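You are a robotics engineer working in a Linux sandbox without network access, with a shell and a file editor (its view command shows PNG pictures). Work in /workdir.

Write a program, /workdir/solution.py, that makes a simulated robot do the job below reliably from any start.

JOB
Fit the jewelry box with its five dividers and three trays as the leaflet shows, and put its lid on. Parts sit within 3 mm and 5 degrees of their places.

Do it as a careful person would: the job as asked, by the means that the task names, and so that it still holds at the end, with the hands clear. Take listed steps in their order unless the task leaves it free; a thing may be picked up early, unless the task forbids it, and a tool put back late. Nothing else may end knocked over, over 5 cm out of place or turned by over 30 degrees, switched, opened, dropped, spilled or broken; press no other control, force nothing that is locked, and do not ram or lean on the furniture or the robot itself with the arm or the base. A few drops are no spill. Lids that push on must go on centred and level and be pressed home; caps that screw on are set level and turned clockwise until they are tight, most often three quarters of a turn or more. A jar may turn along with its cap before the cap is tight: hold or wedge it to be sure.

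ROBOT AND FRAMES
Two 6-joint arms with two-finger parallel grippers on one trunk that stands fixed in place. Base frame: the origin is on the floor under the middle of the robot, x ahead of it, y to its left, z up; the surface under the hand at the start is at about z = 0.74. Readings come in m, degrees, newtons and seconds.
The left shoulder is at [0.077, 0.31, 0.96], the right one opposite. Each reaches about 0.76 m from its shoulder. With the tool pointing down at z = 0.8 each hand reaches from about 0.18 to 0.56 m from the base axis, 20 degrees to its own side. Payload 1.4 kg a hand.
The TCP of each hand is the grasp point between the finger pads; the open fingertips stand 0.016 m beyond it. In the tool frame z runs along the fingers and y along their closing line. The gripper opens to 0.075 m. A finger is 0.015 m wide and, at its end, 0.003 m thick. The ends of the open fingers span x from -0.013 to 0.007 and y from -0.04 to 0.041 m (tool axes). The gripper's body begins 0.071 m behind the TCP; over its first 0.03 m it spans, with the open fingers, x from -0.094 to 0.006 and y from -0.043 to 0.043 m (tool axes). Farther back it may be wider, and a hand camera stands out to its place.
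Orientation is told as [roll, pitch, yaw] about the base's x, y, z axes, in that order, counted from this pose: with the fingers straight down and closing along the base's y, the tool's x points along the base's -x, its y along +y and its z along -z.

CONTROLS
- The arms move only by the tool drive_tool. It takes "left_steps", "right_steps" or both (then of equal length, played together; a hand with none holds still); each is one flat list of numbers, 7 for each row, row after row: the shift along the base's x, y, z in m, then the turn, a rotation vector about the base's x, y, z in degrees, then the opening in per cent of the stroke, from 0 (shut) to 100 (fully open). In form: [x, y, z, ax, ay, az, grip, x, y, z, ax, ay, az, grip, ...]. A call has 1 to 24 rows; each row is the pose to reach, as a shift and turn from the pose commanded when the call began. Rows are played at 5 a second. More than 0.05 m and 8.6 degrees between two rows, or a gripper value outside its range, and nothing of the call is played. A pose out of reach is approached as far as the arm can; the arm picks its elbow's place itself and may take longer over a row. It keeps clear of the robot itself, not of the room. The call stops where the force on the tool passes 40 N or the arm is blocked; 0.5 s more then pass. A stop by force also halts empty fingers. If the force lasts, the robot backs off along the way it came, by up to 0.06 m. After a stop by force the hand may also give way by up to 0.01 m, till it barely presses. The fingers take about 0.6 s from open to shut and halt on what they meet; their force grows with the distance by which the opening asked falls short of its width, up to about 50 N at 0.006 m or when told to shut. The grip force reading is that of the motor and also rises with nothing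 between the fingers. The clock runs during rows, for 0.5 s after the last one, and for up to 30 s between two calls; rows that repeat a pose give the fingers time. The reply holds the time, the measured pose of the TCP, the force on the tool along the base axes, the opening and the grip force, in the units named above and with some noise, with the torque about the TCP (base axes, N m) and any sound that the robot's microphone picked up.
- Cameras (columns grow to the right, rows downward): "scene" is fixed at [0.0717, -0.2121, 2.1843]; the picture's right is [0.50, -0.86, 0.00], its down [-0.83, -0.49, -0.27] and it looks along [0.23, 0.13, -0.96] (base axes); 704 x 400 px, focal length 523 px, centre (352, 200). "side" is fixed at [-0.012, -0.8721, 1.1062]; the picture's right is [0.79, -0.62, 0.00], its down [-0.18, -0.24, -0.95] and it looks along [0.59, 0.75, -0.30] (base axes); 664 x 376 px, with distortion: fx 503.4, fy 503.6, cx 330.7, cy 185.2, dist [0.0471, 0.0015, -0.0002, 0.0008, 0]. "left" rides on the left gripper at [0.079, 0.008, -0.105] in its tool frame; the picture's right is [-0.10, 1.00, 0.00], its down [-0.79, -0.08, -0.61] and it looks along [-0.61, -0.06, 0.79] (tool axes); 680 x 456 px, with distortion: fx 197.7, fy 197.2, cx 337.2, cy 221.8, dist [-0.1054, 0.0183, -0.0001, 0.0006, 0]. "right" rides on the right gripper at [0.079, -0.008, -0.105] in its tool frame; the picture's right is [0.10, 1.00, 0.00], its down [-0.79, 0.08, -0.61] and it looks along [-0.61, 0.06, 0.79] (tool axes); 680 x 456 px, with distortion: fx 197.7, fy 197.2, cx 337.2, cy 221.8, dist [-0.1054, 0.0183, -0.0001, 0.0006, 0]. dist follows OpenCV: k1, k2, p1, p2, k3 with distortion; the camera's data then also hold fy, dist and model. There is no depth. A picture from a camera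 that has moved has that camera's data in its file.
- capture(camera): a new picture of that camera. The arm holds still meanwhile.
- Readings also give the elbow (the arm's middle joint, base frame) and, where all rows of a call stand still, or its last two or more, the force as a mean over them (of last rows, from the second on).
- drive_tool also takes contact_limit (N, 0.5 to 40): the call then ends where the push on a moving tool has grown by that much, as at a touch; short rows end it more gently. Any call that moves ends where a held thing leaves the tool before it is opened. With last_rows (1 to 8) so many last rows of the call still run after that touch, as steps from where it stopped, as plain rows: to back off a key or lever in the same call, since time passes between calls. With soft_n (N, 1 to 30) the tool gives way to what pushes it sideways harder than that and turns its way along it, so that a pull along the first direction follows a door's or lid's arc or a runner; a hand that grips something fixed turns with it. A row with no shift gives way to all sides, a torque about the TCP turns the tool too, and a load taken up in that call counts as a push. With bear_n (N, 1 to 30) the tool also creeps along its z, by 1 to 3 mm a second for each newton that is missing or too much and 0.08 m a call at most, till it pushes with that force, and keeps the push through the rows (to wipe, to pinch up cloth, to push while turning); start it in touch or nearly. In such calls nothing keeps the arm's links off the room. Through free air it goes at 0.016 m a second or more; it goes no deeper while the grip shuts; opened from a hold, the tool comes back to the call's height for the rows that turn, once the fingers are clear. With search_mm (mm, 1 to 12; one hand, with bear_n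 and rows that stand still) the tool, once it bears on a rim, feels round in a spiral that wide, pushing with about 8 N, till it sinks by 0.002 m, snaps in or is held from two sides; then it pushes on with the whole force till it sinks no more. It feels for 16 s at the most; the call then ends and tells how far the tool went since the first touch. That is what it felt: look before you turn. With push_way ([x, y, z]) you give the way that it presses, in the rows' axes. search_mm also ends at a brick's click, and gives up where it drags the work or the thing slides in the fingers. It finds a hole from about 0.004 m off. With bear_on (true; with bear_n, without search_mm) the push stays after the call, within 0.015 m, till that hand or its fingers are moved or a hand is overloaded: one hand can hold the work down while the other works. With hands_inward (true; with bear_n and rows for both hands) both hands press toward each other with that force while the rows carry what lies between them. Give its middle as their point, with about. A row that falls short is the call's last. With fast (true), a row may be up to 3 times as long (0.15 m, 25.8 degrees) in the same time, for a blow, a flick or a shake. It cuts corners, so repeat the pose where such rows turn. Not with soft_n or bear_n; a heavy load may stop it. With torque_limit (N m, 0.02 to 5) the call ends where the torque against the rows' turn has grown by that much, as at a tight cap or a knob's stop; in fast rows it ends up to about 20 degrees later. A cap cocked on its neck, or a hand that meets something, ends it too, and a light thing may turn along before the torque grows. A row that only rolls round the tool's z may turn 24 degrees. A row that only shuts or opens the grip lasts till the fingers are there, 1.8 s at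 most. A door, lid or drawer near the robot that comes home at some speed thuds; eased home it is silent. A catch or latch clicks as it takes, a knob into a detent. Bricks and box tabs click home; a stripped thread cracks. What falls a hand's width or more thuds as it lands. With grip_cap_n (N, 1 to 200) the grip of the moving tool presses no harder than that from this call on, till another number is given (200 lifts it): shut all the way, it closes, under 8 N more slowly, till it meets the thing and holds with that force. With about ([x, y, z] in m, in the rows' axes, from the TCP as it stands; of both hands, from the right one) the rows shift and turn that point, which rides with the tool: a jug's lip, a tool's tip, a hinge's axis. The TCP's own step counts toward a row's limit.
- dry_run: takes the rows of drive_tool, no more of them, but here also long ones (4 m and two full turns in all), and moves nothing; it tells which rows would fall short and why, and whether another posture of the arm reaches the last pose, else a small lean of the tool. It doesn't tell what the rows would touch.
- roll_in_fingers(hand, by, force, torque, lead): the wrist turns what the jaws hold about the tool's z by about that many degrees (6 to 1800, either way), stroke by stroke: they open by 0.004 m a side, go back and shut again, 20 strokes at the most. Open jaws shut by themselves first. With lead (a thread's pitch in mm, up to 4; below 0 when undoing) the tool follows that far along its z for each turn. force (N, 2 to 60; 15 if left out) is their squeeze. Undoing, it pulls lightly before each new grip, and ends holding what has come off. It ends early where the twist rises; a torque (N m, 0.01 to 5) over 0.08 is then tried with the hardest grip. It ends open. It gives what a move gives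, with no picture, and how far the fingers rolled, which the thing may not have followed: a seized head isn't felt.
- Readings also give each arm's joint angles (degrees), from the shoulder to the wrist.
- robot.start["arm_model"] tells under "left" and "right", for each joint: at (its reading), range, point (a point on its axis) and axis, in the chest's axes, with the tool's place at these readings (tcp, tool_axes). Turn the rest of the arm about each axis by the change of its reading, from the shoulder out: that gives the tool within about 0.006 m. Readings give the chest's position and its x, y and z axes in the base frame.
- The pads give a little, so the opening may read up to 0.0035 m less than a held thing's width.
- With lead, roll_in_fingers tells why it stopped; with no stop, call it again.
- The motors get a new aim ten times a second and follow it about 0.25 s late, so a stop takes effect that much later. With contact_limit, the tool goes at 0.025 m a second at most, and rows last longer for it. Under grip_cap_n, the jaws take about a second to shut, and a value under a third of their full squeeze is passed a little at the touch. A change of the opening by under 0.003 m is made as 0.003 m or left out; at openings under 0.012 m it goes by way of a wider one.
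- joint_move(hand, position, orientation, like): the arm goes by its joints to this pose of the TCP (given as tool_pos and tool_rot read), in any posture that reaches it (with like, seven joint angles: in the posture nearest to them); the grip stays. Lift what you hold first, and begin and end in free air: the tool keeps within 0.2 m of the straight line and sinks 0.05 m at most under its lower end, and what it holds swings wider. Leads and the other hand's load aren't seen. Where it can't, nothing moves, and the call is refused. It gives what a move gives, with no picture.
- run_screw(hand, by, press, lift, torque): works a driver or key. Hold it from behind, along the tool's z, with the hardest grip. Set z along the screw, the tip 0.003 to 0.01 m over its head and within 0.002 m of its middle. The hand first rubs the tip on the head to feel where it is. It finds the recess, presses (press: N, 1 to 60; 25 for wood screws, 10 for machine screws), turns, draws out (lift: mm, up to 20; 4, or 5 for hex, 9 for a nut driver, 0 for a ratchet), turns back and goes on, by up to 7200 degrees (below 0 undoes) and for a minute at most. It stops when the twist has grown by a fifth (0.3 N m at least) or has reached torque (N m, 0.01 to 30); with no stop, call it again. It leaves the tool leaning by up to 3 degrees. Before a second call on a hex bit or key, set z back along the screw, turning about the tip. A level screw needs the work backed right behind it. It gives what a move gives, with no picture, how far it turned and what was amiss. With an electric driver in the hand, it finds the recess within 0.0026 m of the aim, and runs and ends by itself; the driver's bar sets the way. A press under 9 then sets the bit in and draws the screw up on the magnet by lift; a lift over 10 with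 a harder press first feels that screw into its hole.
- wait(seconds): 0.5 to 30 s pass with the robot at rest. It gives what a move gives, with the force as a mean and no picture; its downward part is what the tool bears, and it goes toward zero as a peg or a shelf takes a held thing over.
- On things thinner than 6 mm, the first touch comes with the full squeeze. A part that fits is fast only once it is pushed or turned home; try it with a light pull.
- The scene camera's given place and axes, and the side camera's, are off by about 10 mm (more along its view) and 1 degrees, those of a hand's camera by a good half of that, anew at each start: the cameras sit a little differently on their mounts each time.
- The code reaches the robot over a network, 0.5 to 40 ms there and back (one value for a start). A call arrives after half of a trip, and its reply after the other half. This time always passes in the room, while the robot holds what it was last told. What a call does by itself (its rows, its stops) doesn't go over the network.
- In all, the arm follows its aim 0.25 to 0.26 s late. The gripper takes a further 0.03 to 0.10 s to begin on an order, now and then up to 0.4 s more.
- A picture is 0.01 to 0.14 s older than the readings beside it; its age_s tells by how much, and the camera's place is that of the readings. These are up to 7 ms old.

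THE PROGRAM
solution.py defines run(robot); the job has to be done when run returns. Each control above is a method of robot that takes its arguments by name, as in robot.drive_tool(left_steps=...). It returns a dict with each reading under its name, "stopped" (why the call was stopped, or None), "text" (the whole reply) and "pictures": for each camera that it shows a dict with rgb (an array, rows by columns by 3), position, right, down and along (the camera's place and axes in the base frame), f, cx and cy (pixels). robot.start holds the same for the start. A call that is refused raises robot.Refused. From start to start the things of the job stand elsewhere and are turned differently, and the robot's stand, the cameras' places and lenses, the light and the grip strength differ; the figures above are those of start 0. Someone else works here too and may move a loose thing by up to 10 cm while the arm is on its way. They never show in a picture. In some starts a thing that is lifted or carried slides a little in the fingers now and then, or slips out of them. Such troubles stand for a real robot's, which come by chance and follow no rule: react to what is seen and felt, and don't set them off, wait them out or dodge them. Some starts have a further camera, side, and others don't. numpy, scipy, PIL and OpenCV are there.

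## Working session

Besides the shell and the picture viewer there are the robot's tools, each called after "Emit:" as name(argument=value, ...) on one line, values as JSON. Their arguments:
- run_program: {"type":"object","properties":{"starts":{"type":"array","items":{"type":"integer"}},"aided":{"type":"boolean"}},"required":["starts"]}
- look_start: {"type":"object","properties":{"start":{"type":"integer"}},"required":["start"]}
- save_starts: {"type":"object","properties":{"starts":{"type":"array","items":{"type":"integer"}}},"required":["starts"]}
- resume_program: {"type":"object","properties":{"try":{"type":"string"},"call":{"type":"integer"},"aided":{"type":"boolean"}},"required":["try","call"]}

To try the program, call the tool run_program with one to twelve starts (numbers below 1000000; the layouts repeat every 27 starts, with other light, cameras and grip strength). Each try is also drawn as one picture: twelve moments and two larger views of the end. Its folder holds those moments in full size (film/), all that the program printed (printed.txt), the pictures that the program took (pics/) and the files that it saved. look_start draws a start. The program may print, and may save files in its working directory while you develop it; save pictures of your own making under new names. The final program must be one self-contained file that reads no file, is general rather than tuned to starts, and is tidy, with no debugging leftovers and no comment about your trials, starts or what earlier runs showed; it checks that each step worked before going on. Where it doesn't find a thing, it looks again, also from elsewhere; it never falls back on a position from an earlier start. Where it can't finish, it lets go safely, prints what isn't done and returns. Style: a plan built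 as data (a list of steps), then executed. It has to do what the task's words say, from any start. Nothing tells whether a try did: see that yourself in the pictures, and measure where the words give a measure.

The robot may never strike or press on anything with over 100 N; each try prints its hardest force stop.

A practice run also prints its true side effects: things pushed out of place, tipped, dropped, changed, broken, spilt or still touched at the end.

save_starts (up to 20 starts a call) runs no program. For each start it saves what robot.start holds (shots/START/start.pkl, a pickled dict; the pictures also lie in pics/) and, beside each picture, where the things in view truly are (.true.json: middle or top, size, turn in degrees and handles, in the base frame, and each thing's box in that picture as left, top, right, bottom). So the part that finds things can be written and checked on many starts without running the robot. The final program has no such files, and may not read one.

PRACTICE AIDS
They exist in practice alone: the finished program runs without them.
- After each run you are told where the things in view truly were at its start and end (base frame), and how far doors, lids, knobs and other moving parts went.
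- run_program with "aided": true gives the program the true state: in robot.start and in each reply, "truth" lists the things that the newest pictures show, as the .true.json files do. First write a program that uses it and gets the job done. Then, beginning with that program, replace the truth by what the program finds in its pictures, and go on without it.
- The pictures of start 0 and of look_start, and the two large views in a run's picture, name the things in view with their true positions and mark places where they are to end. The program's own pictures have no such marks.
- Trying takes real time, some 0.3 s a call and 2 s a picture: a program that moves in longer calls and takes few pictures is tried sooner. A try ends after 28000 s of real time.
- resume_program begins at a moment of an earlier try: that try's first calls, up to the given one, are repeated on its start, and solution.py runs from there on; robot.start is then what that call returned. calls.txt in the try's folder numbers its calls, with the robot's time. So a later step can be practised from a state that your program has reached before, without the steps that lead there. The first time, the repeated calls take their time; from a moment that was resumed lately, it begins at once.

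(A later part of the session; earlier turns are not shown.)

```bash
cd /workdir; cat src/a_geometry.py src/b_shapes.py src/e_things.py
```

```text
"""Fit a jewelry box with its dividers and trays and put its lid on.

The scene camera finds the things roughly. Their edges in the hand cameras then
give their poses, which one Kalman filter keeps together with the errors of both
hands. Lengths are in metres, except in the tables of shapes and grips (mm).
"""
import functools
import itertools
from dataclasses import dataclass

import cv2
import numpy as np
from scipy.spatial.transform import Rotation

MM, DEG = 1e-3, np.pi / 180
TABLE = 0.74
SIDE = {"left": 1, "right": -1}


# ---------------------------------------------------------------- geometry

def rot(vector):
    return Rotation.from_rotvec(vector).as_matrix()


def pose(p=(0, 0, 0), R=np.eye(3)):
    T = np.eye(4)
    T[:3, :3], T[:3, 3] = R, p
    return T


def shift(x=0.0, y=0.0, z=0.0):
    return pose((x, y, z))


def turn(axis, degrees):
    i, j = {"x": (1, 2), "y": (2, 0), "z": (0, 1)}[axis]
    T = np.eye(4)
    T[i, i] = T[j, j] = np.cos(degrees * DEG)
    T[j, i] = np.sin(degrees * DEG)
    T[i, j] = -T[j, i]
    return T


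def flat(x, y, z, yaw):
    return shift(x, y, z) @ turn("z", yaw)


def yaw_of(T):
    return np.arctan2(T[1, 0], T[0, 0]) / DEG


def inv(T):
    return pose(-T[:3, :3].T @ T[:3, 3], T[:3, :3].T)


def apply(T, points):
    return points @ T[:3, :3].T + T[:3, 3]


def as_pose(step):
    return pose(step[:3], rot(step[3:]))


def as_step(T):
    return np.r_[T[:3, 3], Rotation.from_matrix(T[:3, :3]).as_rotvec()]


def between(A, B):
    """Shift and rotation vector from pose A to pose B, in the axes that both are given in."""
    return as_step(pose(B[:3, 3] - A[:3, 3], B[:3, :3] @ A[:3, :3].T))


def moved(T, step):
    return pose(T[:3, 3] + step[:3], rot(step[3:]) @ T[:3, :3])


def carry_over(X):
    """The matrix that turns a small step about the axes of the pose X into one about the axes that X is given in."""
    R = X[:3, :3]
    return np.block([[R, np.cross(X[:3, 3], R.T).T], [0 * R, R]])


def spread(*values):
    """Standard deviations of a pose from three values in mm and three in degrees."""
    return np.array(values) * np.repeat([MM, DEG], 3)


def unit(vectors):
    return vectors / (np.linalg.norm(vectors, axis=-1, keepdims=True) + 1e-12)


DOWN = turn("y", 180)


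# ---------------------------------------------------------------- kinematics

UPPER_ARM, FOREARM, WRIST = 0.264, np.array([-0.06, 0, 0.245]), 0.074
TOOL = np.array([0.044, 0, 0.1663])
JOINT_RANGE = np.array([[-145, -85, 5, -85, 5, -115], [170, 115, 172, 85, 175, 115]])


def joints_for(hand, T):
    """Joint angles for a tool pose, and the margin (degrees) to the nearest limit of reach."""
    side = SIDE[hand]
    wrist = T[:3, 3] - T[:3, :3] @ TOOL - [0.06, 0.3 * side, 0.96]
    azimuth = np.arctan2(wrist[1], wrist[0])
    R = turn("z", -azimuth / DEG)[:3, :3] @ T[:3, :3]
    pitch = np.arctan2(R[0, 2], R[2, 2]) % (2 * np.pi)
    out = np.hypot(*wrist[:2]) - 0.02 - WRIST * np.sin(pitch)
    up = wrist[2] - WRIST * np.cos(pitch)
    fore = np.linalg.norm(FOREARM)
    cosine = (out ** 2 + up ** 2 - UPPER_ARM ** 2 - fore ** 2) / (2 * UPPER_ARM * fore)
    bend = np.arccos(np.clip(cosine, -1, 1))
    shoulder = np.arctan2(out, up) - np.arctan2(fore * np.sin(bend), UPPER_ARM + fore * np.cos(bend))
    elbow = bend + np.arctan2(-FOREARM[0], FOREARM[2])
    q = np.array([-side * azimuth, shoulder, elbow, pitch - shoulder - elbow,
                  np.pi / 2 + side * np.arcsin(np.clip(R[1, 2], -1, 1)),
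                  -side * np.arctan2(R[1, 0], R[1, 1])]) / DEG
    return q, min((q - JOINT_RANGE[0]).min(), (JOINT_RANGE[1] - q).min(), (0.985 - cosine) * 120)


def tool_at(hand, q):
    side = SIDE[hand]
    T = shift(0.06, 0.3 * side, 0.96) @ turn("z", -side * q[0]) @ shift(x=0.02)
    T = T @ turn("y", q[1]) @ shift(z=UPPER_ARM) @ turn("y", q[2]) @ pose(FOREARM)
    T = T @ turn("y", q[3]) @ shift(z=WRIST)
    return T @ turn("x", -side * (q[4] - 90)) @ turn("z", -side * q[5]) @ pose(TOOL)


# ---------------------------------------------------------------- shapes

# Colour of upward and of upright faces against the table: lightness, warmth, greenness (logarithms).
PAINTS = {
    "table": ((0, 0, 0), (0, 0, 0)),
    "board": ((-0.25, -0.55, 0), (-1.0, -0.4, 0)),
    "walnut": ((-1.0, 1.1, -0.25), (-2.2, 1.2, -0.3)),
    "bottom": ((-1.9, 1.1, -0.25), (-2.2, 1.2, -0.3)),
    "maple": ((0.95, 0.3, -0.05), (-0.2, 0.5, -0.05)),
    "cherry": ((0.0, 1.7, -0.2), (-1.3, 1.9, -0.3)),
    "red": ((-1.5, 2.0, -1.2), (-1.3, 1.9, -0.3)),
    "green": ((-1.3, -0.35, 0.8), (-1.3, 1.9, -0.3)),
    "blue": ((-1.2, -1.9, -0.5), (-1.3, 1.9, -0.3)),
    "robot": ((-2.5, 0, 0), (-2.5, 0, 0)),
}
PAINT = {name: index for index, name in enumerate(PAINTS)}
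COLOURS = np.array(list(PAINTS.values()), float)


class Shape:
    """A union of blocks, each given as (x range, y range, z range, paint)."""

    def __init__(self, blocks):
        corners = np.sort([block[:3] for block in blocks], axis=2) * MM
        self.lo, self.hi = corners[..., 0], corners[..., 1]
        self.paint = np.array([PAINT[block[3]] for block in blocks])
        self.bounds = np.array([self.lo.min(0), self.hi.max(0)])
        self.corners = np.array(list(itertools.product(*self.bounds.T)))

    def depth(self, points):
        """How deep each point lies in each block (negative outside)."""
        return np.minimum(points[..., None, :] - self.lo, self.hi - points[..., None, :]).min(-1)

    def outline(self, step):
        """Points on the blocks' edges and the axis along which each edge runs."""
        found = []
        for lo, hi in zip(self.lo, self.hi):
            for axis in range(3):
                count = max(1, round((hi[axis] - lo[axis]) / step))
                ranges = list(zip(lo, hi))
                ranges[axis] = lo[axis] + (np.arange(count) + 0.5) / count * (hi[axis] - lo[axis])
                found += [(*point, axis) for point in itertools.product(*ranges)]
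        found = np.array(found)
        return found[:, :3], found[:, 3].astype(int)

    def with_edges(self, step, radii=0):
        """Keep samples of the edges that can show, where the surface bends; a radius rounds a block's outer ones."""
        points, axes = self.outline(step * MM)
        u, v = np.eye(3)[(axes + 1) % 3], np.eye(3)[(axes + 2) % 3]
        quarters = np.array([a * u + b * v for a in (-1, 1) for b in (-1, 1)])
        filled = (self.depth(points + 1e-5 * quarters) > 0).any(-1)
        outward = -(quarters * filled[..., None]).sum(0) * (filled.sum(0) == 1)[:, None]
        bends = filled.sum(0) % 2 == 1
        self.points, self.along, self.outward = points[bends], np.eye(3)[axes[bends]], outward[bends]
        self.radii = np.broadcast_to(radii, len(self.lo))[self.depth(self.points).argmax(1)] * MM
        return self

    def rounded(self, which, across):
        """Where edge samples seem to lie for an eye that sees them with the given ways across."""
        parts = self.outward[which] * across
        total, contour = parts.sum(1), abs(parts.sum(1)) > abs(parts).max(1)
        inset = self.radii[which] * np.where(contour, total - np.sign(total), 0.3 * total)
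        return self.points[which] - inset[:, None] * across

    def cast(self, T, eye, rays):
        """Range, paint and uprightness of the face that each ray meets first."""
        origin, way = apply(inv(T), eye), (rays @ T[:3, :3])[:, None] + 1e-12
        a, b = (self.lo - origin) / way, (self.hi - origin) / way
        entry = np.minimum(a, b)
        near, far = entry.max(2), np.maximum(a, b).min(2)
        near = np.where((near < far) & (near > 0), near, np.inf)
        each, block = np.arange(len(rays)), near.argmin(1)
        return near[each, block], self.paint[block], abs(T[2, entry[each, block].argmax(1)]) < 0.7


def both(half):
    return -half, half


def spans(half, gaps, width):
    """The stretches from -half to half that the gaps leave."""
    ends = [-half] + [gap + side * width / 2 for gap in gaps for side in (-1, 1)] + [half]
    return list(zip(ends[::2], ends[1::2]))


SHORT_GROOVES, LONG_GROOVES = (-45, 0, 45), (-20.5, 20.5)
BOX_FLOOR, BOX_RIM, DIVIDER_HEIGHT, TRAY_HEIGHT = 8, 62, 27.6, 18
SLOT = 7.1


def box_shape():
    wall = (BOX_FLOOR, BOX_RIM)
    blocks = [(both(100), both(70), (0, BOX_FLOOR), "bottom")]
    for s in (-1, 1):
        blocks += [((92.1 * s, 100 * s), both(70), wall, "walnut"), (both(92.1), (62.1 * s, 70 * s), wall, "walnut")]
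        blocks += [(x, (59.1 * s, 62.1 * s), wall, "walnut") for x in spans(89.1, SHORT_GROOVES, SLOT)]
        blocks += [((89.1 * s, 92.1 * s), y, wall, "walnut") for y in spans(62.1, LONG_GROOVES, SLOT)]
    return Shape(blocks).with_edges(3, 0.4)


def divider_shape(length, slots, back, teeth):
    blocks = [(both(length / 2), both(3), back, "maple")]
    return Shape(blocks + [(x, both(3), teeth, "maple") for x in spans(length / 2, slots, SLOT)]).with_edges(2, 0.4)


def tray_shape(lining):
    wall = (3.3, TRAY_HEIGHT)
    blocks = [(both(29), both(58), (0, 3.3), lining), (both(25), both(3), wall, "cherry")]
    for s in (-1, 1):
        blocks += [((25 * s, 29 * s), both(58), wall, "cherry"), (both(25), (54 * s, 58 * s), wall, "cherry")]
    return Shape(blocks).with_edges(2, 0.6)


def lid_shape():
    return Shape([(both(88), both(58), (0, 5), "maple"), (both(100), both(70), (5, 12.8), "maple"),
                  (both(30), both(7), (12.9, 34), "walnut")]).with_edges(3, (0, 0.5, 4.6))


BOARD = Shape([(both(140), both(160), (0, 9), "board")])


def gripper_shape(width, with_camera=True):
    """A close hull of the fingers, the gripper's body and its camera, in the tool frame."""
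    blocks = [((-95, 8), both(47), (-101, -59), "robot"), ((-80, -8), both(40), (-280, -101), "robot")]
    blocks += [((-8, 102), both(24), (-150, -92), "robot")] * with_camera
    for s in (-1, 1):
        inner = s * width / MM / 2
        for back, thick, z in ((-9, 3.5, (10, 16.5)), (-18, 5.3, (0, 10)), (-30, 7.7, (-13, 0)),
                               (-46, 16, (-33, -13)), (-65, 26, (-59, -33))):
            blocks.append(((back, 6), (inner, inner + s * thick), z, "robot"))
    return Shape(blocks)


@functools.cache
def gripper_points(width):
    return gripper_shape(width).outline(12 * MM)[0]


# A finger's outline as its camera sees it: corners (y from the pad's face) and the way out of the finger.
FINGER_OUTLINE = (
    ([(5.3, 2.2, 15.9), (5.6, 3.3, 11.3), (5.8, 7.5, -13), (6, 15.8, -33), (5.8, 24.3, -53)], (0, 1, 0)),
    ([(0, 0.2, 14.4), (-6.2, 0.2, 13.7), (-18, 0.2, 0.3), (-32, 1.1, -15.6), (-43, 1.5, -30)], (-1, 0, 1)),
    ([(4.5, 0.2, 15.8), (4.5, 1.2, 15.6)], (0.3, 0, 1)),
)


# ---------------------------------------------------------------- the things of the job

@dataclass(frozen=True)
class Kind:
    name: str
    shape: Shape
    stand: float    # height of its foot above the table at the start (mm)
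    slack: tuple    # doubt of that height (mm) and of its tilt about x and y (degrees)
    grips: tuple = ()   # fingertip point x, y, z (mm), the tool's yaw, the width held (mm), reluctance
    pitch: float = 0    # the forward lean of the tool that suits it best
    ledges: tuple = ()  # heights over its place (mm) at which it can catch on the way in
    leeway: float = 5   # how far off along the box it may seem to sit (mm); grooves and walls hold most parts closer


TRAY_GRIPS = ((0, 0, 8, 0, 6, 0), *((0, y, 8, 0, 4, 3) for y in both(56)),
              *((x, y, 8, 90, 4, 3) for x in both(27) for y in both(28)))
BOX_GRIPS = (*((0, y, 42, 0, 11, 0) for y in both(64.5)), *((x, 0, 42, 90, 11, 0) for x in both(94.5)))
KINDS = {kind.name: kind for kind in (
    Kind("box", box_shape(), 0, (0.5, 0.15, 0.15), BOX_GRIPS, 10),
    Kind("board", BOARD, 0, (0.5, 0.15, 0.15)),
    Kind("long", divider_shape(183, SHORT_GROOVES, (0, 13.1), (13.1, DIVIDER_HEIGHT)), 9, (0.5, 3, 0.3),
         ((0, 0, 9, 0, 6, 0),), 0, (54,)),
    Kind("short", divider_shape(123, LONG_GROOVES, (14.3, DIVIDER_HEIGHT), (0, 14.3)), 9, (0.5, 3, 0.3),
         ((0, 0, 12, 0, 6, 0),), 0, (54, 28, 14)),
    *(Kind(colour, tray_shape(colour), 5, (4, 4, 6), TRAY_GRIPS, 10, (26, 18), 2.4)
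      for colour in ("red", "green", "blue")),
    Kind("lid", lid_shape(), 6, (4, 2.5, 3), ((0, 0, 17, 0, 14, 0), (0, 0, 17, 90, 60, 2)), 15, (5,)),
)}
COUNTS = {"box": 1, "board": 2, "long": 2, "short": 3, "red": 1, "green": 1, "blue": 1, "lid": 1}
ROLLS = dict.fromkeys(("long", "short"), (0, *(side * roll for roll in range(3, 25, 3) for side in (-1, 1))))


class Thing(Frame):
    """Its parent is None while it lies loose, a tool frame while held, and the box once it is put in."""

    def __init__(self, kind):
        super().__init__()
        self.kind, self.shape = kind, kind.shape
        self.located = False
        self.place = None


@dataclass
class Grasp:
    arm: "Arm"
    tool: np.ndarray    # the tool's pose in the thing's frame once it is held
    width: float
    roll: float         # how far the tool leans sideways from that pose while it takes the thing
    cost: float

    def taking(self, T):
        tips = shift(z=10 * MM)
        return T @ self.tool @ tips @ turn("x", self.roll) @ inv(tips)

    def opening(self, extra):
        return min(self.width + extra * MM, STROKE)


def grip_pose(x, y, z, yaw, pitch):
    z += 8 * abs(np.sin(pitch * DEG))
    return flat(x * MM, y * MM, z * MM, yaw) @ turn("y", -pitch) @ DOWN @ shift(3 * MM, 0, -16 * MM)


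def footprint(shape, T, step=0.012):
    """Points round the foot of a shape's bounding box."""
    (x0, y0, _), (x1, y1, _) = shape.bounds
    corners = np.array([[x0, y0, 0], [x1, y0, 0], [x1, y1, 0], [x0, y1, 0], [x0, y0, 0]])
    sides = [np.linspace(a, b, int(np.linalg.norm(b - a) / step) + 2) for a, b in zip(corners, corners[1:])]
    return apply(T, np.concatenate(sides + [np.zeros((1, 3))]))


def gap(shape, T, points):
    """The least level distance of points from a shape's bounding box (negative inside)."""
    return (abs(apply(inv(T), points)[:, :2]) - shape.bounds[1, :2]).max(1).min()
```

```bash
cd /workdir; cat src/c_vision.py src/d_spot.py
```

```text
# ---------------------------------------------------------------- what is known

class Frame:
    """A pose, given in that of a parent frame or in the base frame."""

    def __init__(self, local=np.eye(4), parent=None):
        self.local, self.parent = local, parent

    @property
    def T(self):
        return self.parent.T @ self.local if self.parent else self.local

    def chain(self):
        return [self] + (self.parent.chain() if self.parent else [])


class Belief:
    """The joint uncertainty of frames, each about its own axes."""

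    def __init__(self):
        self.slots, self.P = {}, np.zeros((0, 0))

    def reset(self, frame, sigma):
        if frame not in self.slots:
            self.slots[frame] = slice(len(self.P), len(self.P) + 6)
            self.P = np.pad(self.P, (0, 6))
        self.P[self.slots[frame]] = self.P[:, self.slots[frame]] = 0
        self.loosen(frame, sigma)

    def put(self, frame, T, parent, sigma):
        frame.local, frame.parent = inv(parent.T) @ T if parent else T, parent
        self.reset(frame, sigma)

    def loosen(self, frame, sigma, about=None):
        """Add doubt about the frame's own axes, or about those of another pose."""
        root = np.diag(sigma) if about is None else carry_over(inv(frame.T) @ about) * sigma
        self.P[self.slots[frame], self.slots[frame]] += root @ root.T

    def lever(self, frame, seen_from):
        """How the errors of all frames move one frame as seen from another."""
        A = np.zeros((6, len(self.P)))
        for sign, chain in ((1, frame.chain()), (-1, seen_from.chain())):
            for link in filter(self.slots.get, chain):
                A[:, self.slots[link]] += sign * carry_over(inv(frame.T) @ link.T)
        return A

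    def doubt(self, frame, seen_from):
        A = self.lever(frame, seen_from)
        return A @ self.P @ A.T + np.diag(spread(0.2, 0.2, 0.2, 0.15, 0.15, 0.15) ** 2)

    def learn(self, frame, seen_from, seen, information):
        """Take in the best estimate of one frame's pose in another, and the information behind it."""
        A, S = self.lever(frame, seen_from), self.doubt(frame, seen_from)
        own, before = A @ self.P @ A.T + 1e-12 * np.eye(6), inv(seen_from.T) @ frame.T
        goal = before @ as_pose(own @ np.linalg.solve(S, as_step(inv(before) @ seen)))
        for _ in range(3):
            rest = as_step(inv(frame.T) @ seen_from.T @ goal)
            change = self.P @ A.T @ np.linalg.solve(own, rest)
            for link, slot in self.slots.items():
                link.local = link.local @ as_pose(change[slot])
        self.P -= self.P @ A.T @ np.linalg.solve(information @ S + np.eye(6), information) @ A @ self.P
        self.P = (self.P + self.P.T) / 2


# ---------------------------------------------------------------- pictures

FEATURES = np.array([[1 / 3, 1 / 3, 1 / 3], [1, 0, -1], [-0.5, 1, -0.5]], np.float32)
FEATURE_WEIGHTS = np.array([1, 1.3, 1.3], np.float32)
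DARK = 0.004
RANDOM = np.random.default_rng(0)


def sample(image, pixels, mode=cv2.INTER_LINEAR):
    pixels = np.ascontiguousarray(pixels, np.float32)
    return cv2.remap(image, pixels, None, mode, borderMode=cv2.BORDER_REPLICATE)


class View:
    """A picture with its lens, the frame of its camera and the pixels that no gripper covers."""

    def __init__(self, picture, camera):
        self.camera, self.height, self.width = camera, *picture["rgb"].shape[:2]
        self.focal = np.array([picture["f"], picture.get("fy", picture["f"])])
        self.centre = np.array([picture["cx"], picture["cy"]]) - 0.5
        self.dist = picture.get("dist", np.zeros(5))
        self.light = cv2.GaussianBlur((picture["rgb"].astype(np.float32) / 255) ** 2.2, (0, 0), 0.6)
        self.features = np.log(self.light + DARK) @ FEATURES.T
        self.free = np.zeros((self.height, self.width), np.uint8)
        self.free[4:-4, 4:-4] = 1
        smooth = cv2.GaussianBlur(self.features * FEATURE_WEIGHTS, (0, 0), 1.0)
        slopes = np.dstack([cv2.Sobel(smooth, cv2.CV_32F, *d) / 8 for d in ((1, 0), (0, 1))])
        self.slopes = slopes / (np.linalg.norm(slopes, axis=2, keepdims=True) + 0.08)

    def pixels(self, points):
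        """Where points of the camera's frame show."""
        depth = np.maximum(points[..., 2], 1e-3)
        x, y = points[..., 0] / depth, points[..., 1] / depth
        k1, k2, p1, p2, k3 = self.dist
        r = np.minimum(x * x + y * y, 9)
        gain = 1 + r * (k1 + r * (k2 + r * k3))
        bent = [x * gain + 2 * p1 * x * y + p2 * (r + 2 * x * x), y * gain + p1 * (r + 2 * y * y) + 2 * p2 * x * y]
        return np.stack(bent, -1) * self.focal + self.centre

    def shows(self, pixels):
        column, row = np.moveaxis(np.clip(np.rint(pixels), 0, [self.width - 1, self.height - 1]).astype(int), -1, 0)
        return self.free[row, column] > 0

    def cover(self, shape, M):
        """Mark the pixels behind a shape whose pose in the camera's frame is M."""
        mask = np.zeros_like(self.free)
        for lo, hi in zip(shape.lo, shape.hi):
            points = apply(M, np.array(list(itertools.product(*np.linspace(lo, hi, 4).T))))
            pixels = self.pixels(points[points[:, 2] > 0.01])
            if len(pixels) > 2:
                cv2.fillConvexPoly(mask, cv2.convexHull(np.rint(pixels).astype(np.int32)), 1)
        self.free[cv2.dilate(mask, np.ones((5, 5))) > 0] = 0

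    def motion(self, M, points):
        """The pixels of a body's points, and how they move with the six freedoms of its pose M."""
        pixels = self.pixels(apply(M, points))
        slide = np.stack([self.pixels(apply(M, points + 1e-5 * axis)) - pixels for axis in np.eye(3)], -1) / 1e-5
        return pixels, np.concatenate([slide, np.cross(points[:, None], slide)], -1)


@dataclass
class Edges:
    """Edge samples of a body, with the step of colour that is expected along each one's way across."""
    points: np.ndarray
    along: np.ndarray
    across: np.ndarray
    contrast: np.ndarray

    def pick(self, which):
        return Edges(self.points[which], self.along[which], self.across[which], self.contrast[which])

    def project(self, view, M):
        pixels, motion = view.motion(M, self.points)
        along, across = (np.einsum("nij,nj->ni", motion[..., :3], way) for way in (self.along, self.across))
        normals = unit(along[:, ::-1] * [-1, 1])
        return pixels, normals * np.sign((normals * across).sum(1))[:, None], motion


def visible_edges(view, camera, shape, T, bodies):
    """The edges of a shape that stand clear in a view of the bodies, a list of (shape, pose), from a camera pose."""
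    eye, points = camera[:3, 3], apply(T, shape.points)
    sight = unit(points - eye)
    keep = view.shows(view.pixels(apply(inv(camera), points))) & (sight @ camera[:3, 2] > 0.35)
    keep &= abs((sight * (shape.along @ T[:3, :3].T)).sum(1)) < 0.96
    keep = np.flatnonzero(keep)
    sight, distance = sight[keep], np.linalg.norm(points[keep] - eye, axis=1)
    across = unit(np.cross(sight, shape.along[keep] @ T[:3, :3].T))
    rays = (sight + np.multiply.outer([-2.2, -0.02, 0.02, 2.2], across) / view.focal[0]).reshape(-1, 3)
    reach = np.where(rays[:, 2] < -1e-3, (TABLE - 1e-3 - eye[2]) / np.minimum(rays[:, 2], -1e-3), np.inf)
    paint, upright = np.zeros((2, len(rays)), int)
    for body, pose_of_body in bodies:
        hit = body.cast(pose_of_body, eye, rays)
        nearer = hit[0] < reach
        reach[nearer], paint[nearer], upright[nearer] = (part[nearer] for part in hit)
    reach, paint, colour = reach.reshape(4, -1), paint.reshape(4, -1), COLOURS[paint, upright].reshape(4, -1, 3)
    contrast = (colour[2] - colour[1]) * FEATURE_WEIGHTS
    clear = (abs(reach[1:3].min(0) - distance) < 1.5 * MM) & (paint != PAINT["robot"]).all(0)
    clear &= np.linalg.norm(contrast, axis=1) > 0.5
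    clear &= np.linalg.norm(colour[[0, 3]] - colour[[1, 2]], axis=2).max(0) < 0.5
    across = across @ T[:3, :3]
    return Edges(shape.rounded(keep, across), shape.along[keep], across, unit(contrast)).pick(clear)


def guesses(view, edges, M, doubt, count=4):
    """A few unlike poses around M at which the picture's slopes agree with the edges."""
    edges = edges.pick(RANDOM.permutation(len(edges.points))[:130])
    pixels, normals, motion = edges.project(view, M)
    pattern = (normals[:, :, None] * edges.contrast[:, None]).reshape(-1, 6).astype(np.float32)
    root = np.linalg.cholesky(doubt)
    motion = motion.reshape(-1, 6) @ root
    sizes, ways = np.linalg.svd(motion / len(pixels) ** 0.5, full_matrices=False)[1:]
    slopes = (view.slopes * view.free[..., None]).reshape(-1, 6)
    trials = RANDOM.normal(0, 1.3, (int(np.clip(60 * np.prod(np.maximum(sizes / 1.3, 1)), 200, 12000)), 6))
    for blur in (2.5, 1.5, 0.8, 0):
        spots = np.rint(pixels + (trials @ ways @ motion.T).reshape(len(trials), -1, 2)).astype(int)
        index = spots[..., 1].clip(0, view.height - 1) * view.width + spots[..., 0].clip(0, view.width - 1)
        scores = np.einsum("tnc,nc->t", slopes[index], pattern) / len(pixels) - 0.004 * (trials ** 2).sum(1)
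        best, trials = [], trials[np.argsort(-scores)]
        while len(trials) and len(best) < (24 if blur else count):
            best.append(trials[0])
            trials = trials[np.linalg.norm((trials - trials[0]) * sizes, axis=1) > 2.5]
        noise = RANDOM.normal(0, 1, (60, len(best), 6)) * np.minimum(0.6 * blur / (sizes + 1e-9), 0.7)
        trials = np.concatenate([best, (best + noise).reshape(-1, 6)])
    return [M @ as_pose(root @ ways.T @ trial) for trial in best]


def edge_offsets(view, edges, pixels, normals, reach):
    """For each sample the distance along its normal to the likeliest edge, and a weight for it."""
    steps = np.arange(-reach - 1, reach + 1.1, 0.5)
    line = pixels[:, None] + steps[:, None] * normals[:, None]
    aside = (normals[:, ::-1] * [-0.8, 0.8])[:, None]
    light = sum(sample(view.light, line + k * aside, cv2.INTER_CUBIC) for k in (-1, 0, 1)).clip(0) / 3 + DARK
    mix = ((edges.contrast * FEATURE_WEIGHTS) @ FEATURES)[:, None]
    strength = ((np.log(light[:, 2:]) - np.log(light[:, :-2])) * mix).sum(2)[:, 1:-1]
    light = light ** 0.78    # a blurred step is most nearly even in this measure
    slope = ((light[:, 2:] - light[:, :-2]) / light.mean(1, keepdims=True) * mix).sum(2)
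    before, here, after, steps = slope[:, :-2], slope[:, 1:-1], slope[:, 2:], steps[2:-2]
    peaks = (here >= before) & (here > after) & (strength > 0.06)
    score = peaks * np.sqrt(abs(strength)) * np.exp(-0.5 * (steps / (0.6 * reach)) ** 2)
    at = np.arange(len(pixels)), score.argmax(1)
    bend = np.minimum(before[at] - 2 * here[at] + after[at], -1e-9)
    offsets = steps[at[1]] + np.clip(0.25 * (before[at] - after[at]) / bend, -0.5, 0.5)
    return offsets, peaks[at] * np.minimum(strength[at] / 0.25, 1) * view.shows(pixels)


def adjust(M, expected, doubt, rows, misses, weights):
    """One step of least squares on a pose; gives the pose and the information in the measurements."""
    information, prior = rows.T @ (rows * weights[:, None]), np.linalg.inv(doubt)
    pull = rows.T @ (weights * misses) - prior @ as_step(inv(expected) @ M)
    return M @ as_pose(np.linalg.solve(information + prior, pull)), information


@dataclass
class Fit:
    M: np.ndarray
    information: np.ndarray
    agreement: float
    surprise: float

    def merit(self):
        return self.agreement - 0.004 * self.surprise


def refine(view, edges, M, expected, doubt):
    for reach in (3.5, 3, 2.5, 2, 2, 1.5, 1.5):
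        pixels, normals, motion = edges.project(view, M)
        offsets, weights = edge_offsets(view, edges, pixels, normals, reach)
        rows = np.einsum("ni,nij->nj", normals, motion)
        weights = weights / (1 + (offsets / (0.33 * reach)) ** 2) / max(1, len(offsets) / 100)
        M, information = adjust(M, expected, doubt, rows, offsets, weights)
    away = as_step(inv(expected) @ M)
    agreement = ((weights > 0) & (abs(offsets) < 0.8)).sum() / max(view.shows(pixels).sum(), 0.7 * len(pixels))
    return Fit(M, information, agreement, away @ np.linalg.solve(doubt, away))


def fit_edges(view, edges, expected, doubt, around=None):
    """The best fit of edges to a view, sought in the whole range of doubt or closer around a pose."""
    starts = guesses(view, edges, expected, doubt) if around is None else [around] + guesses(view, edges, around, doubt / 9)
    return max((refine(view, edges, M, expected, doubt) for M in starts), key=Fit.merit)


def finger_edges(width):
    points, along, across = [], [], []
    for (corners, outward), side in itertools.product(FINGER_OUTLINE, (-1, 1)):
        corners = (np.array(corners) * MM + [0, width / 2, 0]) * [1, side, 1]
        for a, b in zip(corners, corners[1:]):
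            count = max(1, int(np.linalg.norm(b - a) / (2.5 * MM)))
            points += [a + (b - a) * (k + 0.5) / count for k in range(count)]
            along += [unit(b - a)] * count
            across += [np.multiply(outward, [1, side, 1])] * count
    return Edges(*map(np.array, (points, along, across, [(1.0, 0, 0)] * len(points))))


def camera_pose(picture):
    axes = np.array([picture["right"], picture["down"], picture["along"]], float).T
    return pose(picture["position"], Rotation.from_matrix(axes).as_matrix())


def camera_mount(picture, tool, width):
    """The pose of a hand's camera in its tool frame, corrected by where the open fingers show."""
    told = inv(tool) @ camera_pose(picture)
    root = carry_over(told) * spread(5, 5, 5, 0.2, 0.2, 0.2)
    fit = fit_edges(View(picture, None), finger_edges(width), inv(told), root @ root.T)
    return inv(fit.M), fit.agreement


# ---------------------------------------------------------------- finding things from afar

CELL = 2.5 * MM
WORKSPACE = np.array([[0.17, -0.74], [0.86, 0.74]])

# How surfaces look from above against the table: least and greatest lightness, warmth and greenness.
LOOKS = {
    "dark wood": ((-4, 0.4, -0.6), (-0.4, 1.9, 0.05)),
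    "pale wood": ((0.38, -0.15, -0.35), (2.2, 0.9, 0.2)),
    "red wood": ((-1.5, 0.6, -1.2), (0.8, 2.6, 0.5)),
    "red": ((-3, 1.0, -2.5), (-0.4, 3.5, -0.65)),
    "green": ((-3, -1.0, 0.4), (-0.3, 0.6, 2.5)),
    "blue": ((-3, -3.5, -1.6), (-0.3, -1.05, -0.2)),
    "board": ((-1.5, -1.1, -0.2), (0.6, -0.26, 0.22)),
    "table": ((-1.5, -0.22, -0.2), (0.6, 0.2, 0.2)),
    "wood": ((-4, 0.35, -2.5), (1.5, 3.5, 0.5)),
}


def patch(length, width, x=0, y=0):
    return x, y, length, width


# Pattern of each kind of thing: (look, weight, patch, hole in the patch), and the height at which it is drawn.
PATTERNS = {
    "box": (0.035, [("dark wood", 0.5, patch(204, 144), patch(180, 120)), ("wood", 0.5, patch(180, 120), None),
                    ("dark wood", -0.9, patch(250, 190), patch(208, 148))]),
    "lid": (0.020, [("pale wood", 0.7, patch(196, 136), patch(80, 40)), ("dark wood", 0.3, patch(50, 12), None),
                    ("pale wood", -0.7, patch(230, 170), patch(208, 148)), ("pale wood", -0.3, patch(50, 12), None)]),
    "board": (0.009, [("board", 1, patch(280, 320), patch(230, 270)), ("table", -1, patch(280, 320), patch(230, 270)),
                      ("board", -1, patch(320, 360), patch(282, 322))]),
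    **{colour: (0.014, [(colour, 0.4, patch(44, 44, 0, 28), None), (colour, 0.4, patch(44, 44, 0, -28), None),
                        ("red wood", 0.2, patch(60, 118), patch(50, 108)),
                        (colour, -0.8, patch(84, 142), patch(62, 120))])
       for colour in ("red", "green", "blue")},
    **{kind: (0.034, [("pale wood", 1, patch(length, 6), None),
                      ("pale wood", -0.7, patch(length, 44), patch(length, 24)),
                      ("pale wood", -0.6, patch(length + 56, 8), patch(length + 8, 8))])
       for kind, length in (("long", 182), ("short", 122))},
}
ENOUGH = {"board": 0.2, "lid": 0.48, "long": 0.5, "short": 0.62}


def plan_view(view, height, region=WORKSPACE):
    """The picture's features laid onto a level plane, and where the picture shows that plane."""
    x, y = np.meshgrid(*(np.arange(a, b, CELL) for a, b in region.T), indexing="ij")
    points = apply(inv(view.camera.T), np.dstack([x, y, np.full_like(x, TABLE + height)]))
    pixels = view.pixels(points)
    return sample(view.features, pixels), view.shows(pixels) & (unit(points)[..., 2] > 0.35)


def table_colour(view):
    features, shown = plan_view(view, 0, np.array([[0.2, -0.55], [0.7, 0.55]]))
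    return np.median(features[shown], axis=0)


def likeness(features, look):
    low, high = np.array(LOOKS[look], np.float32)
    return (np.minimum(features - low, high - features) / np.float32([0.5, 0.4, 0.25]) + 0.5).clip(0, 1).prod(-1)


def stencil(area, hole, yaw, half):
    x, y = np.mgrid[-half:half + 1, -half:half + 1] * CELL / MM
    cos, sin = np.cos(yaw * DEG), np.sin(yaw * DEG)
    u, v = x * cos + y * sin, y * cos - x * sin

    def inside(cx, cy, length, width):
        return (np.minimum(length / 2 - abs(u - cx), width / 2 - abs(v - cy)) * MM / CELL + 0.5).clip(0, 1)
    mask = inside(*area) * (1 - inside(*hole) if hole else 1)
    return (mask / mask.sum()).astype(np.float32)


def spot(view, white, pattern, region=WORKSPACE, count=1):
    """The best matches of a pattern in a view: (score, level pose at the pattern's height)."""
    height, parts = pattern
    features, shown = plan_view(view, height, region)
    maps = {look: likeness(features - white, look) * shown.astype(np.float32) for look, *_ in parts}
    half = int(max(np.hypot(area[2], area[3]) for _, _, area, _ in parts) / 2 * MM / CELL) + 1
    yaws = np.arange(0, 180, 4.0)
    scores = np.array([sum(cv2.filter2D(maps[look], -1, sum(weight * stencil(area, hole, yaw, half)
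                                                            for name, weight, area, hole in parts if name == look),
                                        borderType=cv2.BORDER_CONSTANT) for look in maps) for yaw in yaws])
    found, best = [], scores.max(0)
    for _ in range(count):
        i, j = np.unravel_index(best.argmax(), best.shape)
        k = scores[:, i, j].argmax()
        a, b, c = scores[[k - 1, k, (k + 1) % len(yaws)], i, j]
        yaw = yaws[k] + 2 * (a - c) / min(a - 2 * b + c, -1e-9)
        found.append((b, flat(*(region[0] + np.array([i, j]) * CELL), TABLE + height, yaw)))
        taken = stencil(patch(2 * parts[0][2][2], 2 * max(parts[0][2][3], 24)), None, yaw, 2 * half)
        mark = np.zeros_like(best)
        mark[i, j] = 1
        best[cv2.filter2D(mark, -1, taken / taken.max(), borderType=cv2.BORDER_CONSTANT) > 0.5] = -1
    return found
```

```bash
cd /workdir; cat src/f_arm.py src/g_cell.py
```

```text
# ---------------------------------------------------------------- the arms

STROKE = 0.075
CARRY_HEIGHT = TABLE + 0.085
UP = np.array([0, 0, 1.0])
STEERING = np.array([0.35] * 5 + [0.7])     # the share of a miss that one step makes up; more makes soft joints hunt
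ARMS_APART = 0.055
GRIPPER_BALLS = MM * np.array([(-44, 0, -190, 45), (-44, 0, -130, 50), (-50, 0, -85, 62), (-5, 0, -85, 50),
                               (40, 0, -120, 30), (82, 0, -112, 32), (-15, 0, -40, 42), (-3, 0, 0, 22)])


class Trouble(Exception):
    """A step did not work out."""


def arm_balls(hand, T):
    """Balls (x, y, z, radius) that enclose an arm whose tool is at T."""
    q = joints_for(hand, T)[0]
    shoulder = shift(0.06, 0.3 * SIDE[hand], 0.96) @ turn("z", -SIDE[hand] * q[0]) @ shift(x=0.02) @ turn("y", q[1])
    forearm = shoulder @ shift(z=UPPER_ARM) @ turn("y", q[2])
    centres = apply(forearm, np.linspace([-0.03, 0, 0], FOREARM, 6))
    return np.r_[np.c_[centres, np.full(6, 0.05)], np.c_[apply(T, GRIPPER_BALLS[:, :3]), GRIPPER_BALLS[:, 3]]]


def ball_gap(a, b):
    return (np.linalg.norm(a[:, None, :3] - b[:, :3], axis=2) - a[:, None, 3] - b[:, 3]).min()


def trunk_gap(T):
    """How far a gripper at T keeps ahead of the robot's trunk, or above it."""
    x, _, z = apply(T, GRIPPER_BALLS[:, :3]).T - GRIPPER_BALLS[:, 3]
    return np.maximum(x - 0.15, z - 0.93).min()


def line(A, B, step):
    """Poses on the straight way from A to B."""
    way = between(A, B)
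    count = int(max(np.linalg.norm(way[:3]) / step, np.linalg.norm(way[3:]) / (4 * DEG))) + 1
    return [moved(A, way * k / count) for k in range(1, count + 1)]


class Arm:
    """One arm. Poses are true ones; `read` and `aim` are those of its motors."""

    def __init__(self, robot, hand, belief):
        self.robot, self.hand, self.belief = robot, hand, belief
        self.read = self.aim = self.reading(robot.start)
        self.width = self.opening = robot.start[f"{hand}_gripper_width"]
        self.error = Frame(pose(self.read[:3, 3]))
        self.tool = Frame(pose(R=self.read[:3, :3]), self.error)
        self.camera = Frame(parent=self.tool)
        self.forces = [np.zeros(3)]     # the readings of force since the last glide through free air
        self.held = self.grasp = self.view = self.white = None
        belief.reset(self.error, spread(5, 5, 3, 2.2, 2.2, 3))

    def reading(self, reply):
        R = Rotation.from_euler("xyz", reply[f"{self.hand}_tool_rot"], degrees=True).as_matrix()
        return pose(reply[f"{self.hand}_tool_pos"], R @ DOWN[:3, :3])

    def take_in(self, reply):
        read = self.reading(reply)
        step = between(self.read, read)
        way = np.linalg.norm(step[:3]) / 0.2 + np.linalg.norm(step[3:]) / (80 * DEG)
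        self.belief.loosen(self.error, spread(2.8, 2.8, 2, 0.7, 0.7, 0.5) * np.sqrt(min(way, 2.5) + 0.005))
        self.error.local = pose(self.error.local[:3, 3] + step[:3], self.error.local[:3, :3])
        self.read, self.tool.local, self.width = read, pose(R=read[:3, :3]), reply[f"{self.hand}_gripper_width"]
        self.forces.append(np.array(reply[f"{self.hand}_force"]))

    def as_read(self, T):
        return pose(T[:3, 3] - self.error.local[:3, 3] + self.read[:3, 3], self.error.local[:3, :3].T @ T[:3, :3])

    def margin(self, *poses):
        """How far the worst of some poses is from the limits of reach, in degrees."""
        return min(min(joints_for(self.hand, T)[1], trunk_gap(T) / MM) for T in map(self.as_read, poses))

    def balls(self, T):
        return arm_balls(self.hand, self.as_read(T))

    def lowest(self, T):
        """The height of the lowest point of the gripper and of what it holds, with the tool at T."""
        points = np.array([(0, -self.width / 2, 0.017), (0, self.width / 2, 0.017), (0.1, 0, -0.092)])
        if self.held:
            points = np.r_[points, apply(self.held.local, self.held.shape.corners)]
        return apply(T, points)[:, 2].min()

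    def lag(self):
        return self.aim[:3, 3] - self.read[:3, 3]

    def play(self, aims, **options):
        """Drive through poses of the motors."""
        for first in range(0, len(aims), 24):
            part = aims[first:first + 24]
            rows = [[*between(self.aim, T) / np.repeat([1, DEG], 3), 100 * min(self.opening / STROKE, 1)] for T in part]
            reply = self.robot.drive_tool(**{f"{self.hand}_steps": [float(v) for v in np.ravel(rows)]}, **options)
            self.take_in(reply)
            self.aim = part[-1]
            if reply["stopped"] or "out of reach" in reply["text"]:
                self.aim = self.read
                raise Trouble(f"the {self.hand} arm stopped: {reply['stopped'] or 'out of reach'}")

    def set_opening(self, opening, **options):
        self.opening = opening
        self.play([self.aim] * 3, **options)

    def sweep(self, T, pace=1.0):
        """Poses of the motors on the way to T by the joints, kept as high as its ends or the carrying height."""
        start, end = (joints_for(self.hand, P)[0] for P in (self.aim, self.as_read(T)))
        fine = [tool_at(self.hand, q) for q in np.linspace(start, end, 12)]
        steps = np.array([between(a, b) for a, b in zip(fine, fine[1:])]).reshape(-1, 2, 3)
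        rows = 11 * (np.linalg.norm(steps, axis=2) / [0.04, 0.13]).max()
        times = np.linspace(0, 1, int(1.35 * rows / pace) + 3)[1:]
        times = times - 0.3 * np.sin(2 * np.pi * times) / (2 * np.pi)
        poses = [tool_at(self.hand, start + t * (end - start)) for t in times]
        floor = min(CARRY_HEIGHT, self.lowest(self.aim), self.lowest(poses[-1]))
        return [shift(z=max(0, floor - self.lowest(P))) @ P for P in poses]

    def glide(self, T, step=0.008):
        """Go straight to T through free air."""
        self.play(line(self.aim, self.as_read(T), step))
        del self.forces[:-1]

    def draw(self, way, step):
        """Shift the aim, keeping the corrections that it holds."""
        self.play(line(self.aim, pose(way) @ self.aim, step))

    def push(self, way):
        """How hard the tool pushes along a way, beyond what it read in free air."""
        return (np.median(self.forces[:5], axis=0) - self.forces[-1]) @ way

    def lower(self, T, way=-UP, step=1.5 * MM, limit=3.0, patience=0):
        """Feed the tool along a way till it is level with T, steering toward T; False if it is held up first.

        Joints that keep moving one way follow small corrections best, so the feed is steady. Once the
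        tool pushes with the limit, it only steers, for as many steps as its patience lasts.
        """
        for _ in range(60):
            miss = between(self.tool.T, T)
            ahead, excess = miss[:3] @ way, self.push(way) - limit
            patience -= excess > 0
            if ahead < 0.5 * MM or patience < 0:
                break
            miss[:3] -= ahead * way
            feed = min(step, max(ahead, 1.5 * MM)) if excess <= 0 else -min(excess, 3) * 0.3 * MM
            self.play([moved(self.aim, STEERING * miss + np.r_[feed * way, 0, 0, 0])])
        return ahead < 0.5 * MM

    def wiggle(self, size, turns=2):
        """Let the aim circle round where it is, rocking a little."""
        phases = np.linspace(0, 2 * np.pi * turns, 10 * turns + 1)[1:]
        sizes = size * np.minimum(1, np.minimum(phases, phases[-1] - phases) / 1.8)
        self.play([moved(self.aim, s * np.array([np.cos(a), np.sin(a), 0, 0, 0, 7 * np.sin(1.5 * a)]))
                   for a, s in zip(phases, sizes)])


# ---------------------------------------------------------------- seeing and planning

def park_pose(hand):
    return flat(0.24, 0.5 * SIDE[hand], 0.97, 20 * SIDE[hand]) @ turn("y", -10) @ DOWN


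class Cell:
    """The robot and what it knows of the table."""

    def __init__(self, robot):
        self.robot, self.belief = robot, Belief()
        self.arms = [Arm(robot, hand, self.belief) for hand in SIDE]
        self.things = [Thing(KINDS[name]) for name, count in COUNTS.items() for _ in range(count)]
        self.box = self.things[0]
        self.scene = Frame(camera_pose(robot.start["pictures"]["scene"]))
        self.belief.reset(self.scene, spread(10, 10, 20, 1.2, 1.2, 1.2))

    def other(self, arm):
        return self.arms[arm is self.arms[0]]

    def of_kind(self, *names):
        return [thing for thing in self.things if thing.kind.name in names]

    def loose(self, *names):
        return [thing for thing in self.of_kind(*names or KINDS) if thing.located and thing.parent is None]

    def bodies(self, but=None):
        return [(thing.shape, thing.T) for thing in self.things if thing.located and thing is not but]

    # -- pictures

    def picture(self, camera):
        return self.robot.capture(camera=camera)["pictures"][camera]

    def calibrate(self, arm):
        picture = self.robot.start["pictures"][arm.hand]
        for attempt in range(4):
            arm.camera.local, agreement = camera_mount(picture, arm.read, arm.width)
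            arm.view = self.hand_view(arm, picture)
            arm.white = table_colour(arm.view)
            if agreement > 0.6:
                return
            self.travel(arm, flat(0.28, 0.25 * SIDE[arm.hand], 0.88, -20 * attempt * SIDE[arm.hand]) @ DOWN)
            picture = self.picture(arm.hand)
        raise Trouble(f"the {arm.hand} camera does not show its fingers")

    def hand_view(self, arm, picture):
        view = View(picture, arm.camera)
        view.cover(gripper_shape(arm.width, with_camera=False), inv(arm.camera.local))
        return view

    def match(self, view, arm, thing):
        """Fit a thing's edges in a hand's view: True if it is there, False if not, None if too little would show."""
        other = self.other(arm)
        bodies = self.bodies() + [(gripper_shape(other.width), other.tool.T)]
        expected, doubt = inv(view.camera.T) @ thing.T, self.belief.doubt(thing, view.camera)
        fits = []
        for around in (False, True, False, True):
            M = fits[-1].M if around else expected
            edges = visible_edges(view, thing.T @ inv(M), thing.shape, thing.T, bodies)
            if len(edges.points) < 24:
                break
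            fits.append(fit_edges(view, edges, expected, doubt, M if around else None))
            if fits[-1].agreement > 0.72 and (around or np.linalg.norm(fits[-1].M[:3, 3] - M[:3, 3]) < 4 * MM):
                break
        if not fits:
            return None
        fit = max(fits[1::2] or fits, key=Fit.merit)
        if fit.agreement < 0.58 or fit.surprise > 40:
            return False
        self.belief.learn(thing, view.camera, fit.M, fit.information)
        return True

    def look(self, arm, *things):
        """Take a picture with a hand's camera and fit the things in it, in their order."""
        arm.view = self.hand_view(arm, self.picture(arm.hand))
        return {thing: self.match(arm.view, arm, thing) for thing in things}

    def sight(self, view, thing, T):
        """Take in the match of a thing's pattern at the pose T."""
        kind = thing.kind
        height = T[2, 3] - TABLE - kind.stand * MM
        yaw = yaw_of(T) if not thing.located else yaw_of(thing.T) + (yaw_of(T) - yaw_of(thing.T) + 90) % 180 - 90
        seen = flat(*T[:2, 3], TABLE + kind.stand * MM, yaw if kind.name != "box" else yaw % 180 - 180)
        miss = between(thing.T, seen)
        if not thing.located or np.linalg.norm(miss[:2]) > 10 * MM or abs(miss[5]) > 6 * DEG:
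            self.belief.put(thing, seen, None, spread(100, 100, *kind.slack, 30))
        else:
            self.belief.loosen(thing, spread(3, 3, 0, 0, 0, 2))
        thing.located = True
        ends = np.array([[-0.06, 0, height], [0.06, 0, height]])
        target = view.pixels(apply(inv(view.camera.T) @ seen, ends))
        M = expected = inv(view.camera.T) @ thing.T
        sigma = (6 if kind.name in ("box", "board") else 2.5) * MM * view.focal[0] / M[2, 3]
        for _ in range(3):
            pixels, motion = view.motion(M, ends)
            M, information = adjust(M, expected, self.belief.doubt(thing, view.camera), motion.reshape(4, 6),
                                    (target - pixels).ravel(), np.full(4, sigma ** -2))
        self.belief.learn(thing, view.camera, M, information)

    def scan(self, view, white, things):
        """Find loose things by their patterns; gives those that were not found."""
        missing, taken = [], []
        for name in COUNTS:
            wanted = [thing for thing in things if thing.kind.name == name]
            found = spot(view, white, PATTERNS[name], count=len(wanted) + 3) if wanted else []
            found = [T for score, T in found if score > ENOUGH.get(name, 0.55) and self.is_clear(name, T, taken)]
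            found = found[:len(wanted)]
            taken += [(name, T) for T in found]
            while found:
                thing, k = min(itertools.product(wanted, range(len(found))), key=lambda pair: (
                    np.linalg.norm(pair[0].T[:2, 3] - found[pair[1]][:2, 3]) if pair[0].located else 1))
                self.sight(view, thing, found.pop(k))
                wanted.remove(thing)
            missing += wanted
        return missing

    def is_clear(self, name, T, taken):
        """Whether a match is not just a part of something else."""
        if name in ("box", "board"):
            return True
        others = [(KINDS[other].shape, S) for other, S in taken if other == "long" and name == "short"]
        others += [(self.box.shape, self.box.T)] * self.box.located
        return all(gap(shape, S, T[None, :3, 3]) > 8 * MM for shape, S in others)

    def survey(self):
        """Find all loose things from above, and with the hands' cameras those that do not show there."""
        for arm in self.arms:
            self.park(arm)
        view = View(self.picture("scene"), self.scene)
        missing = self.scan(view, table_colour(view), [thing for thing in self.things if thing.parent is None])
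        for (x, y), arm in itertools.product(((0.36, 0.3), (0.36, 0.05), (0.3, 0.48)), self.arms):
            if missing and arm.held is None:
                self.travel(arm, flat(x, y * SIDE[arm.hand], 0.98, 0) @ turn("y", -10) @ DOWN)
                self.look(arm, *(thing for thing in self.loose("box", "lid") if thing not in missing))
                missing = self.scan(arm.view, arm.white, missing)
                self.park(arm)
        for thing in missing:
            thing.located = False

    # -- ways through the air

    def clearance(self, arm, aims):
        other = self.other(arm)
        return min(ball_gap(arm_balls(arm.hand, P), other.balls(other.tool.T)) for P in aims)

    def travel(self, arm, T):
        """Go to T at the carrying height; the other arm makes way."""
        self.rise(arm)
        aims = arm.sweep(T, 0.7 if arm.held else 1)
        if self.clearance(arm, aims) < ARMS_APART - 0.005:
            self.park(self.other(arm))
        arm.play(aims)

    def rise(self, arm, height=CARRY_HEIGHT, way=UP):
        """Raise the hand and what it holds above a height, drawing it in where the reach asks for that."""
        up = height - arm.lowest(arm.tool.T)
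        if up > 8 * MM:
            lift = way / way[2] * up
            inward = unit([0.06, 0.3 * SIDE[arm.hand], 0] - arm.tool.T[:3, 3] * [1, 1, 0])
            options = [lift + inward * back for back in np.arange(0, 0.12, 0.005)]
            lift = next((option for option in options if arm.margin(pose(option) @ arm.tool.T) > 2), lift)
            arm.draw(lift - UP * arm.lag()[2], 0.02)

    def park(self, arm):
        if np.linalg.norm(arm.tool.T[:3, 3] - park_pose(arm.hand)[:3, 3]) > 0.05:
            self.rise(arm)
            arm.play(arm.sweep(park_pose(arm.hand)))

    # -- grasps

    def room(self, T, width, but):
        """The least distance of a gripper at T from the table and from all things but one."""
        points = apply(T, gripper_points(round(width, 3)))
        gaps = [-shape.depth(apply(inv(S), points)).max() for shape, S in self.bodies(but)
                if np.linalg.norm(S[:2, 3] - T[:2, 3]) < 0.35]
        return min(gaps + [points[:, 2].min() - TABLE])

    def strain(self, arm, poses):
        """The cost of working at poses near the end of an arm's reach."""
        margin = arm.margin(*poses)
        return np.inf if margin < 2 else max(0, 9 - margin) ** 2 / 12

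    def holds(self, kind):
        """The ways to hold a kind of thing: (tool pose in its frame, width, cost)."""
        for (x, y, z, yaw, width, cost), flip, pitch in itertools.product(kind.grips, (0, 180), range(0, 51, 5)):
            yield grip_pose(x, y, z, yaw + flip, pitch), width * MM, cost + ((pitch - kind.pitch) / 15) ** 2

    def grasps(self, thing, T, arms):
        """The grasps that reach a thing at the pose T, cheapest first."""
        found = []
        for arm, (tool, width, cost) in itertools.product(arms, self.holds(thing.kind)):
            options = []
            for roll in ROLLS.get(thing.kind.name, (0, -4, 4, -8, 8)):
                grasp = Grasp(arm, tool, width, roll, cost + (roll / 6) ** 2)
                P = grasp.taking(T)
                grasp.cost += self.strain(arm, [P, P @ shift(z=-0.06)])
                options.append(grasp)
                if grasp.cost <= cost:
                    break
            found.append(min(options, key=lambda option: option.cost))
        return sorted((grasp for grasp in found if grasp.cost < np.inf), key=lambda grasp: grasp.cost)

    def can_take(self, thing, T, grasp):
        return all(self.room(grasp.taking(T) @ shift(z=-back), grasp.opening(16), thing) > 1.5 * MM for back in (0, 0.03))

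    def putting(self, arm, tool, goal, rise):
        """The cheaper of the two ways round to hold a thing at a goal: (cost, half turn)."""
        options = [(goal @ half @ tool, half) for half in (np.eye(4), turn("z", 180))]
        return min(((self.strain(arm, [P, shift(z=rise) @ P]), half) for P, half in options), key=lambda o: o[0])

    def transfer(self, thing, T, goal):
        """The best grasp by which a thing at T can be put into the box at a goal, or None."""
        best, least = None, np.inf
        for grasp in self.grasps(thing, T, self.arms):
            if grasp.cost < least:
                cost, half = self.putting(grasp.arm, grasp.tool, goal, hover_height(thing.kind))
                if (grasp.cost + cost < least and self.can_take(thing, T, grasp)
                        and self.room(goal @ half @ grasp.tool, grasp.opening(8), thing) > 0):
                    best, least = grasp, grasp.cost + cost
        if best:
            best.cost = least
        return best


def hover_height(kind):
    return (kind.ledges[0] + 25) * MM
```

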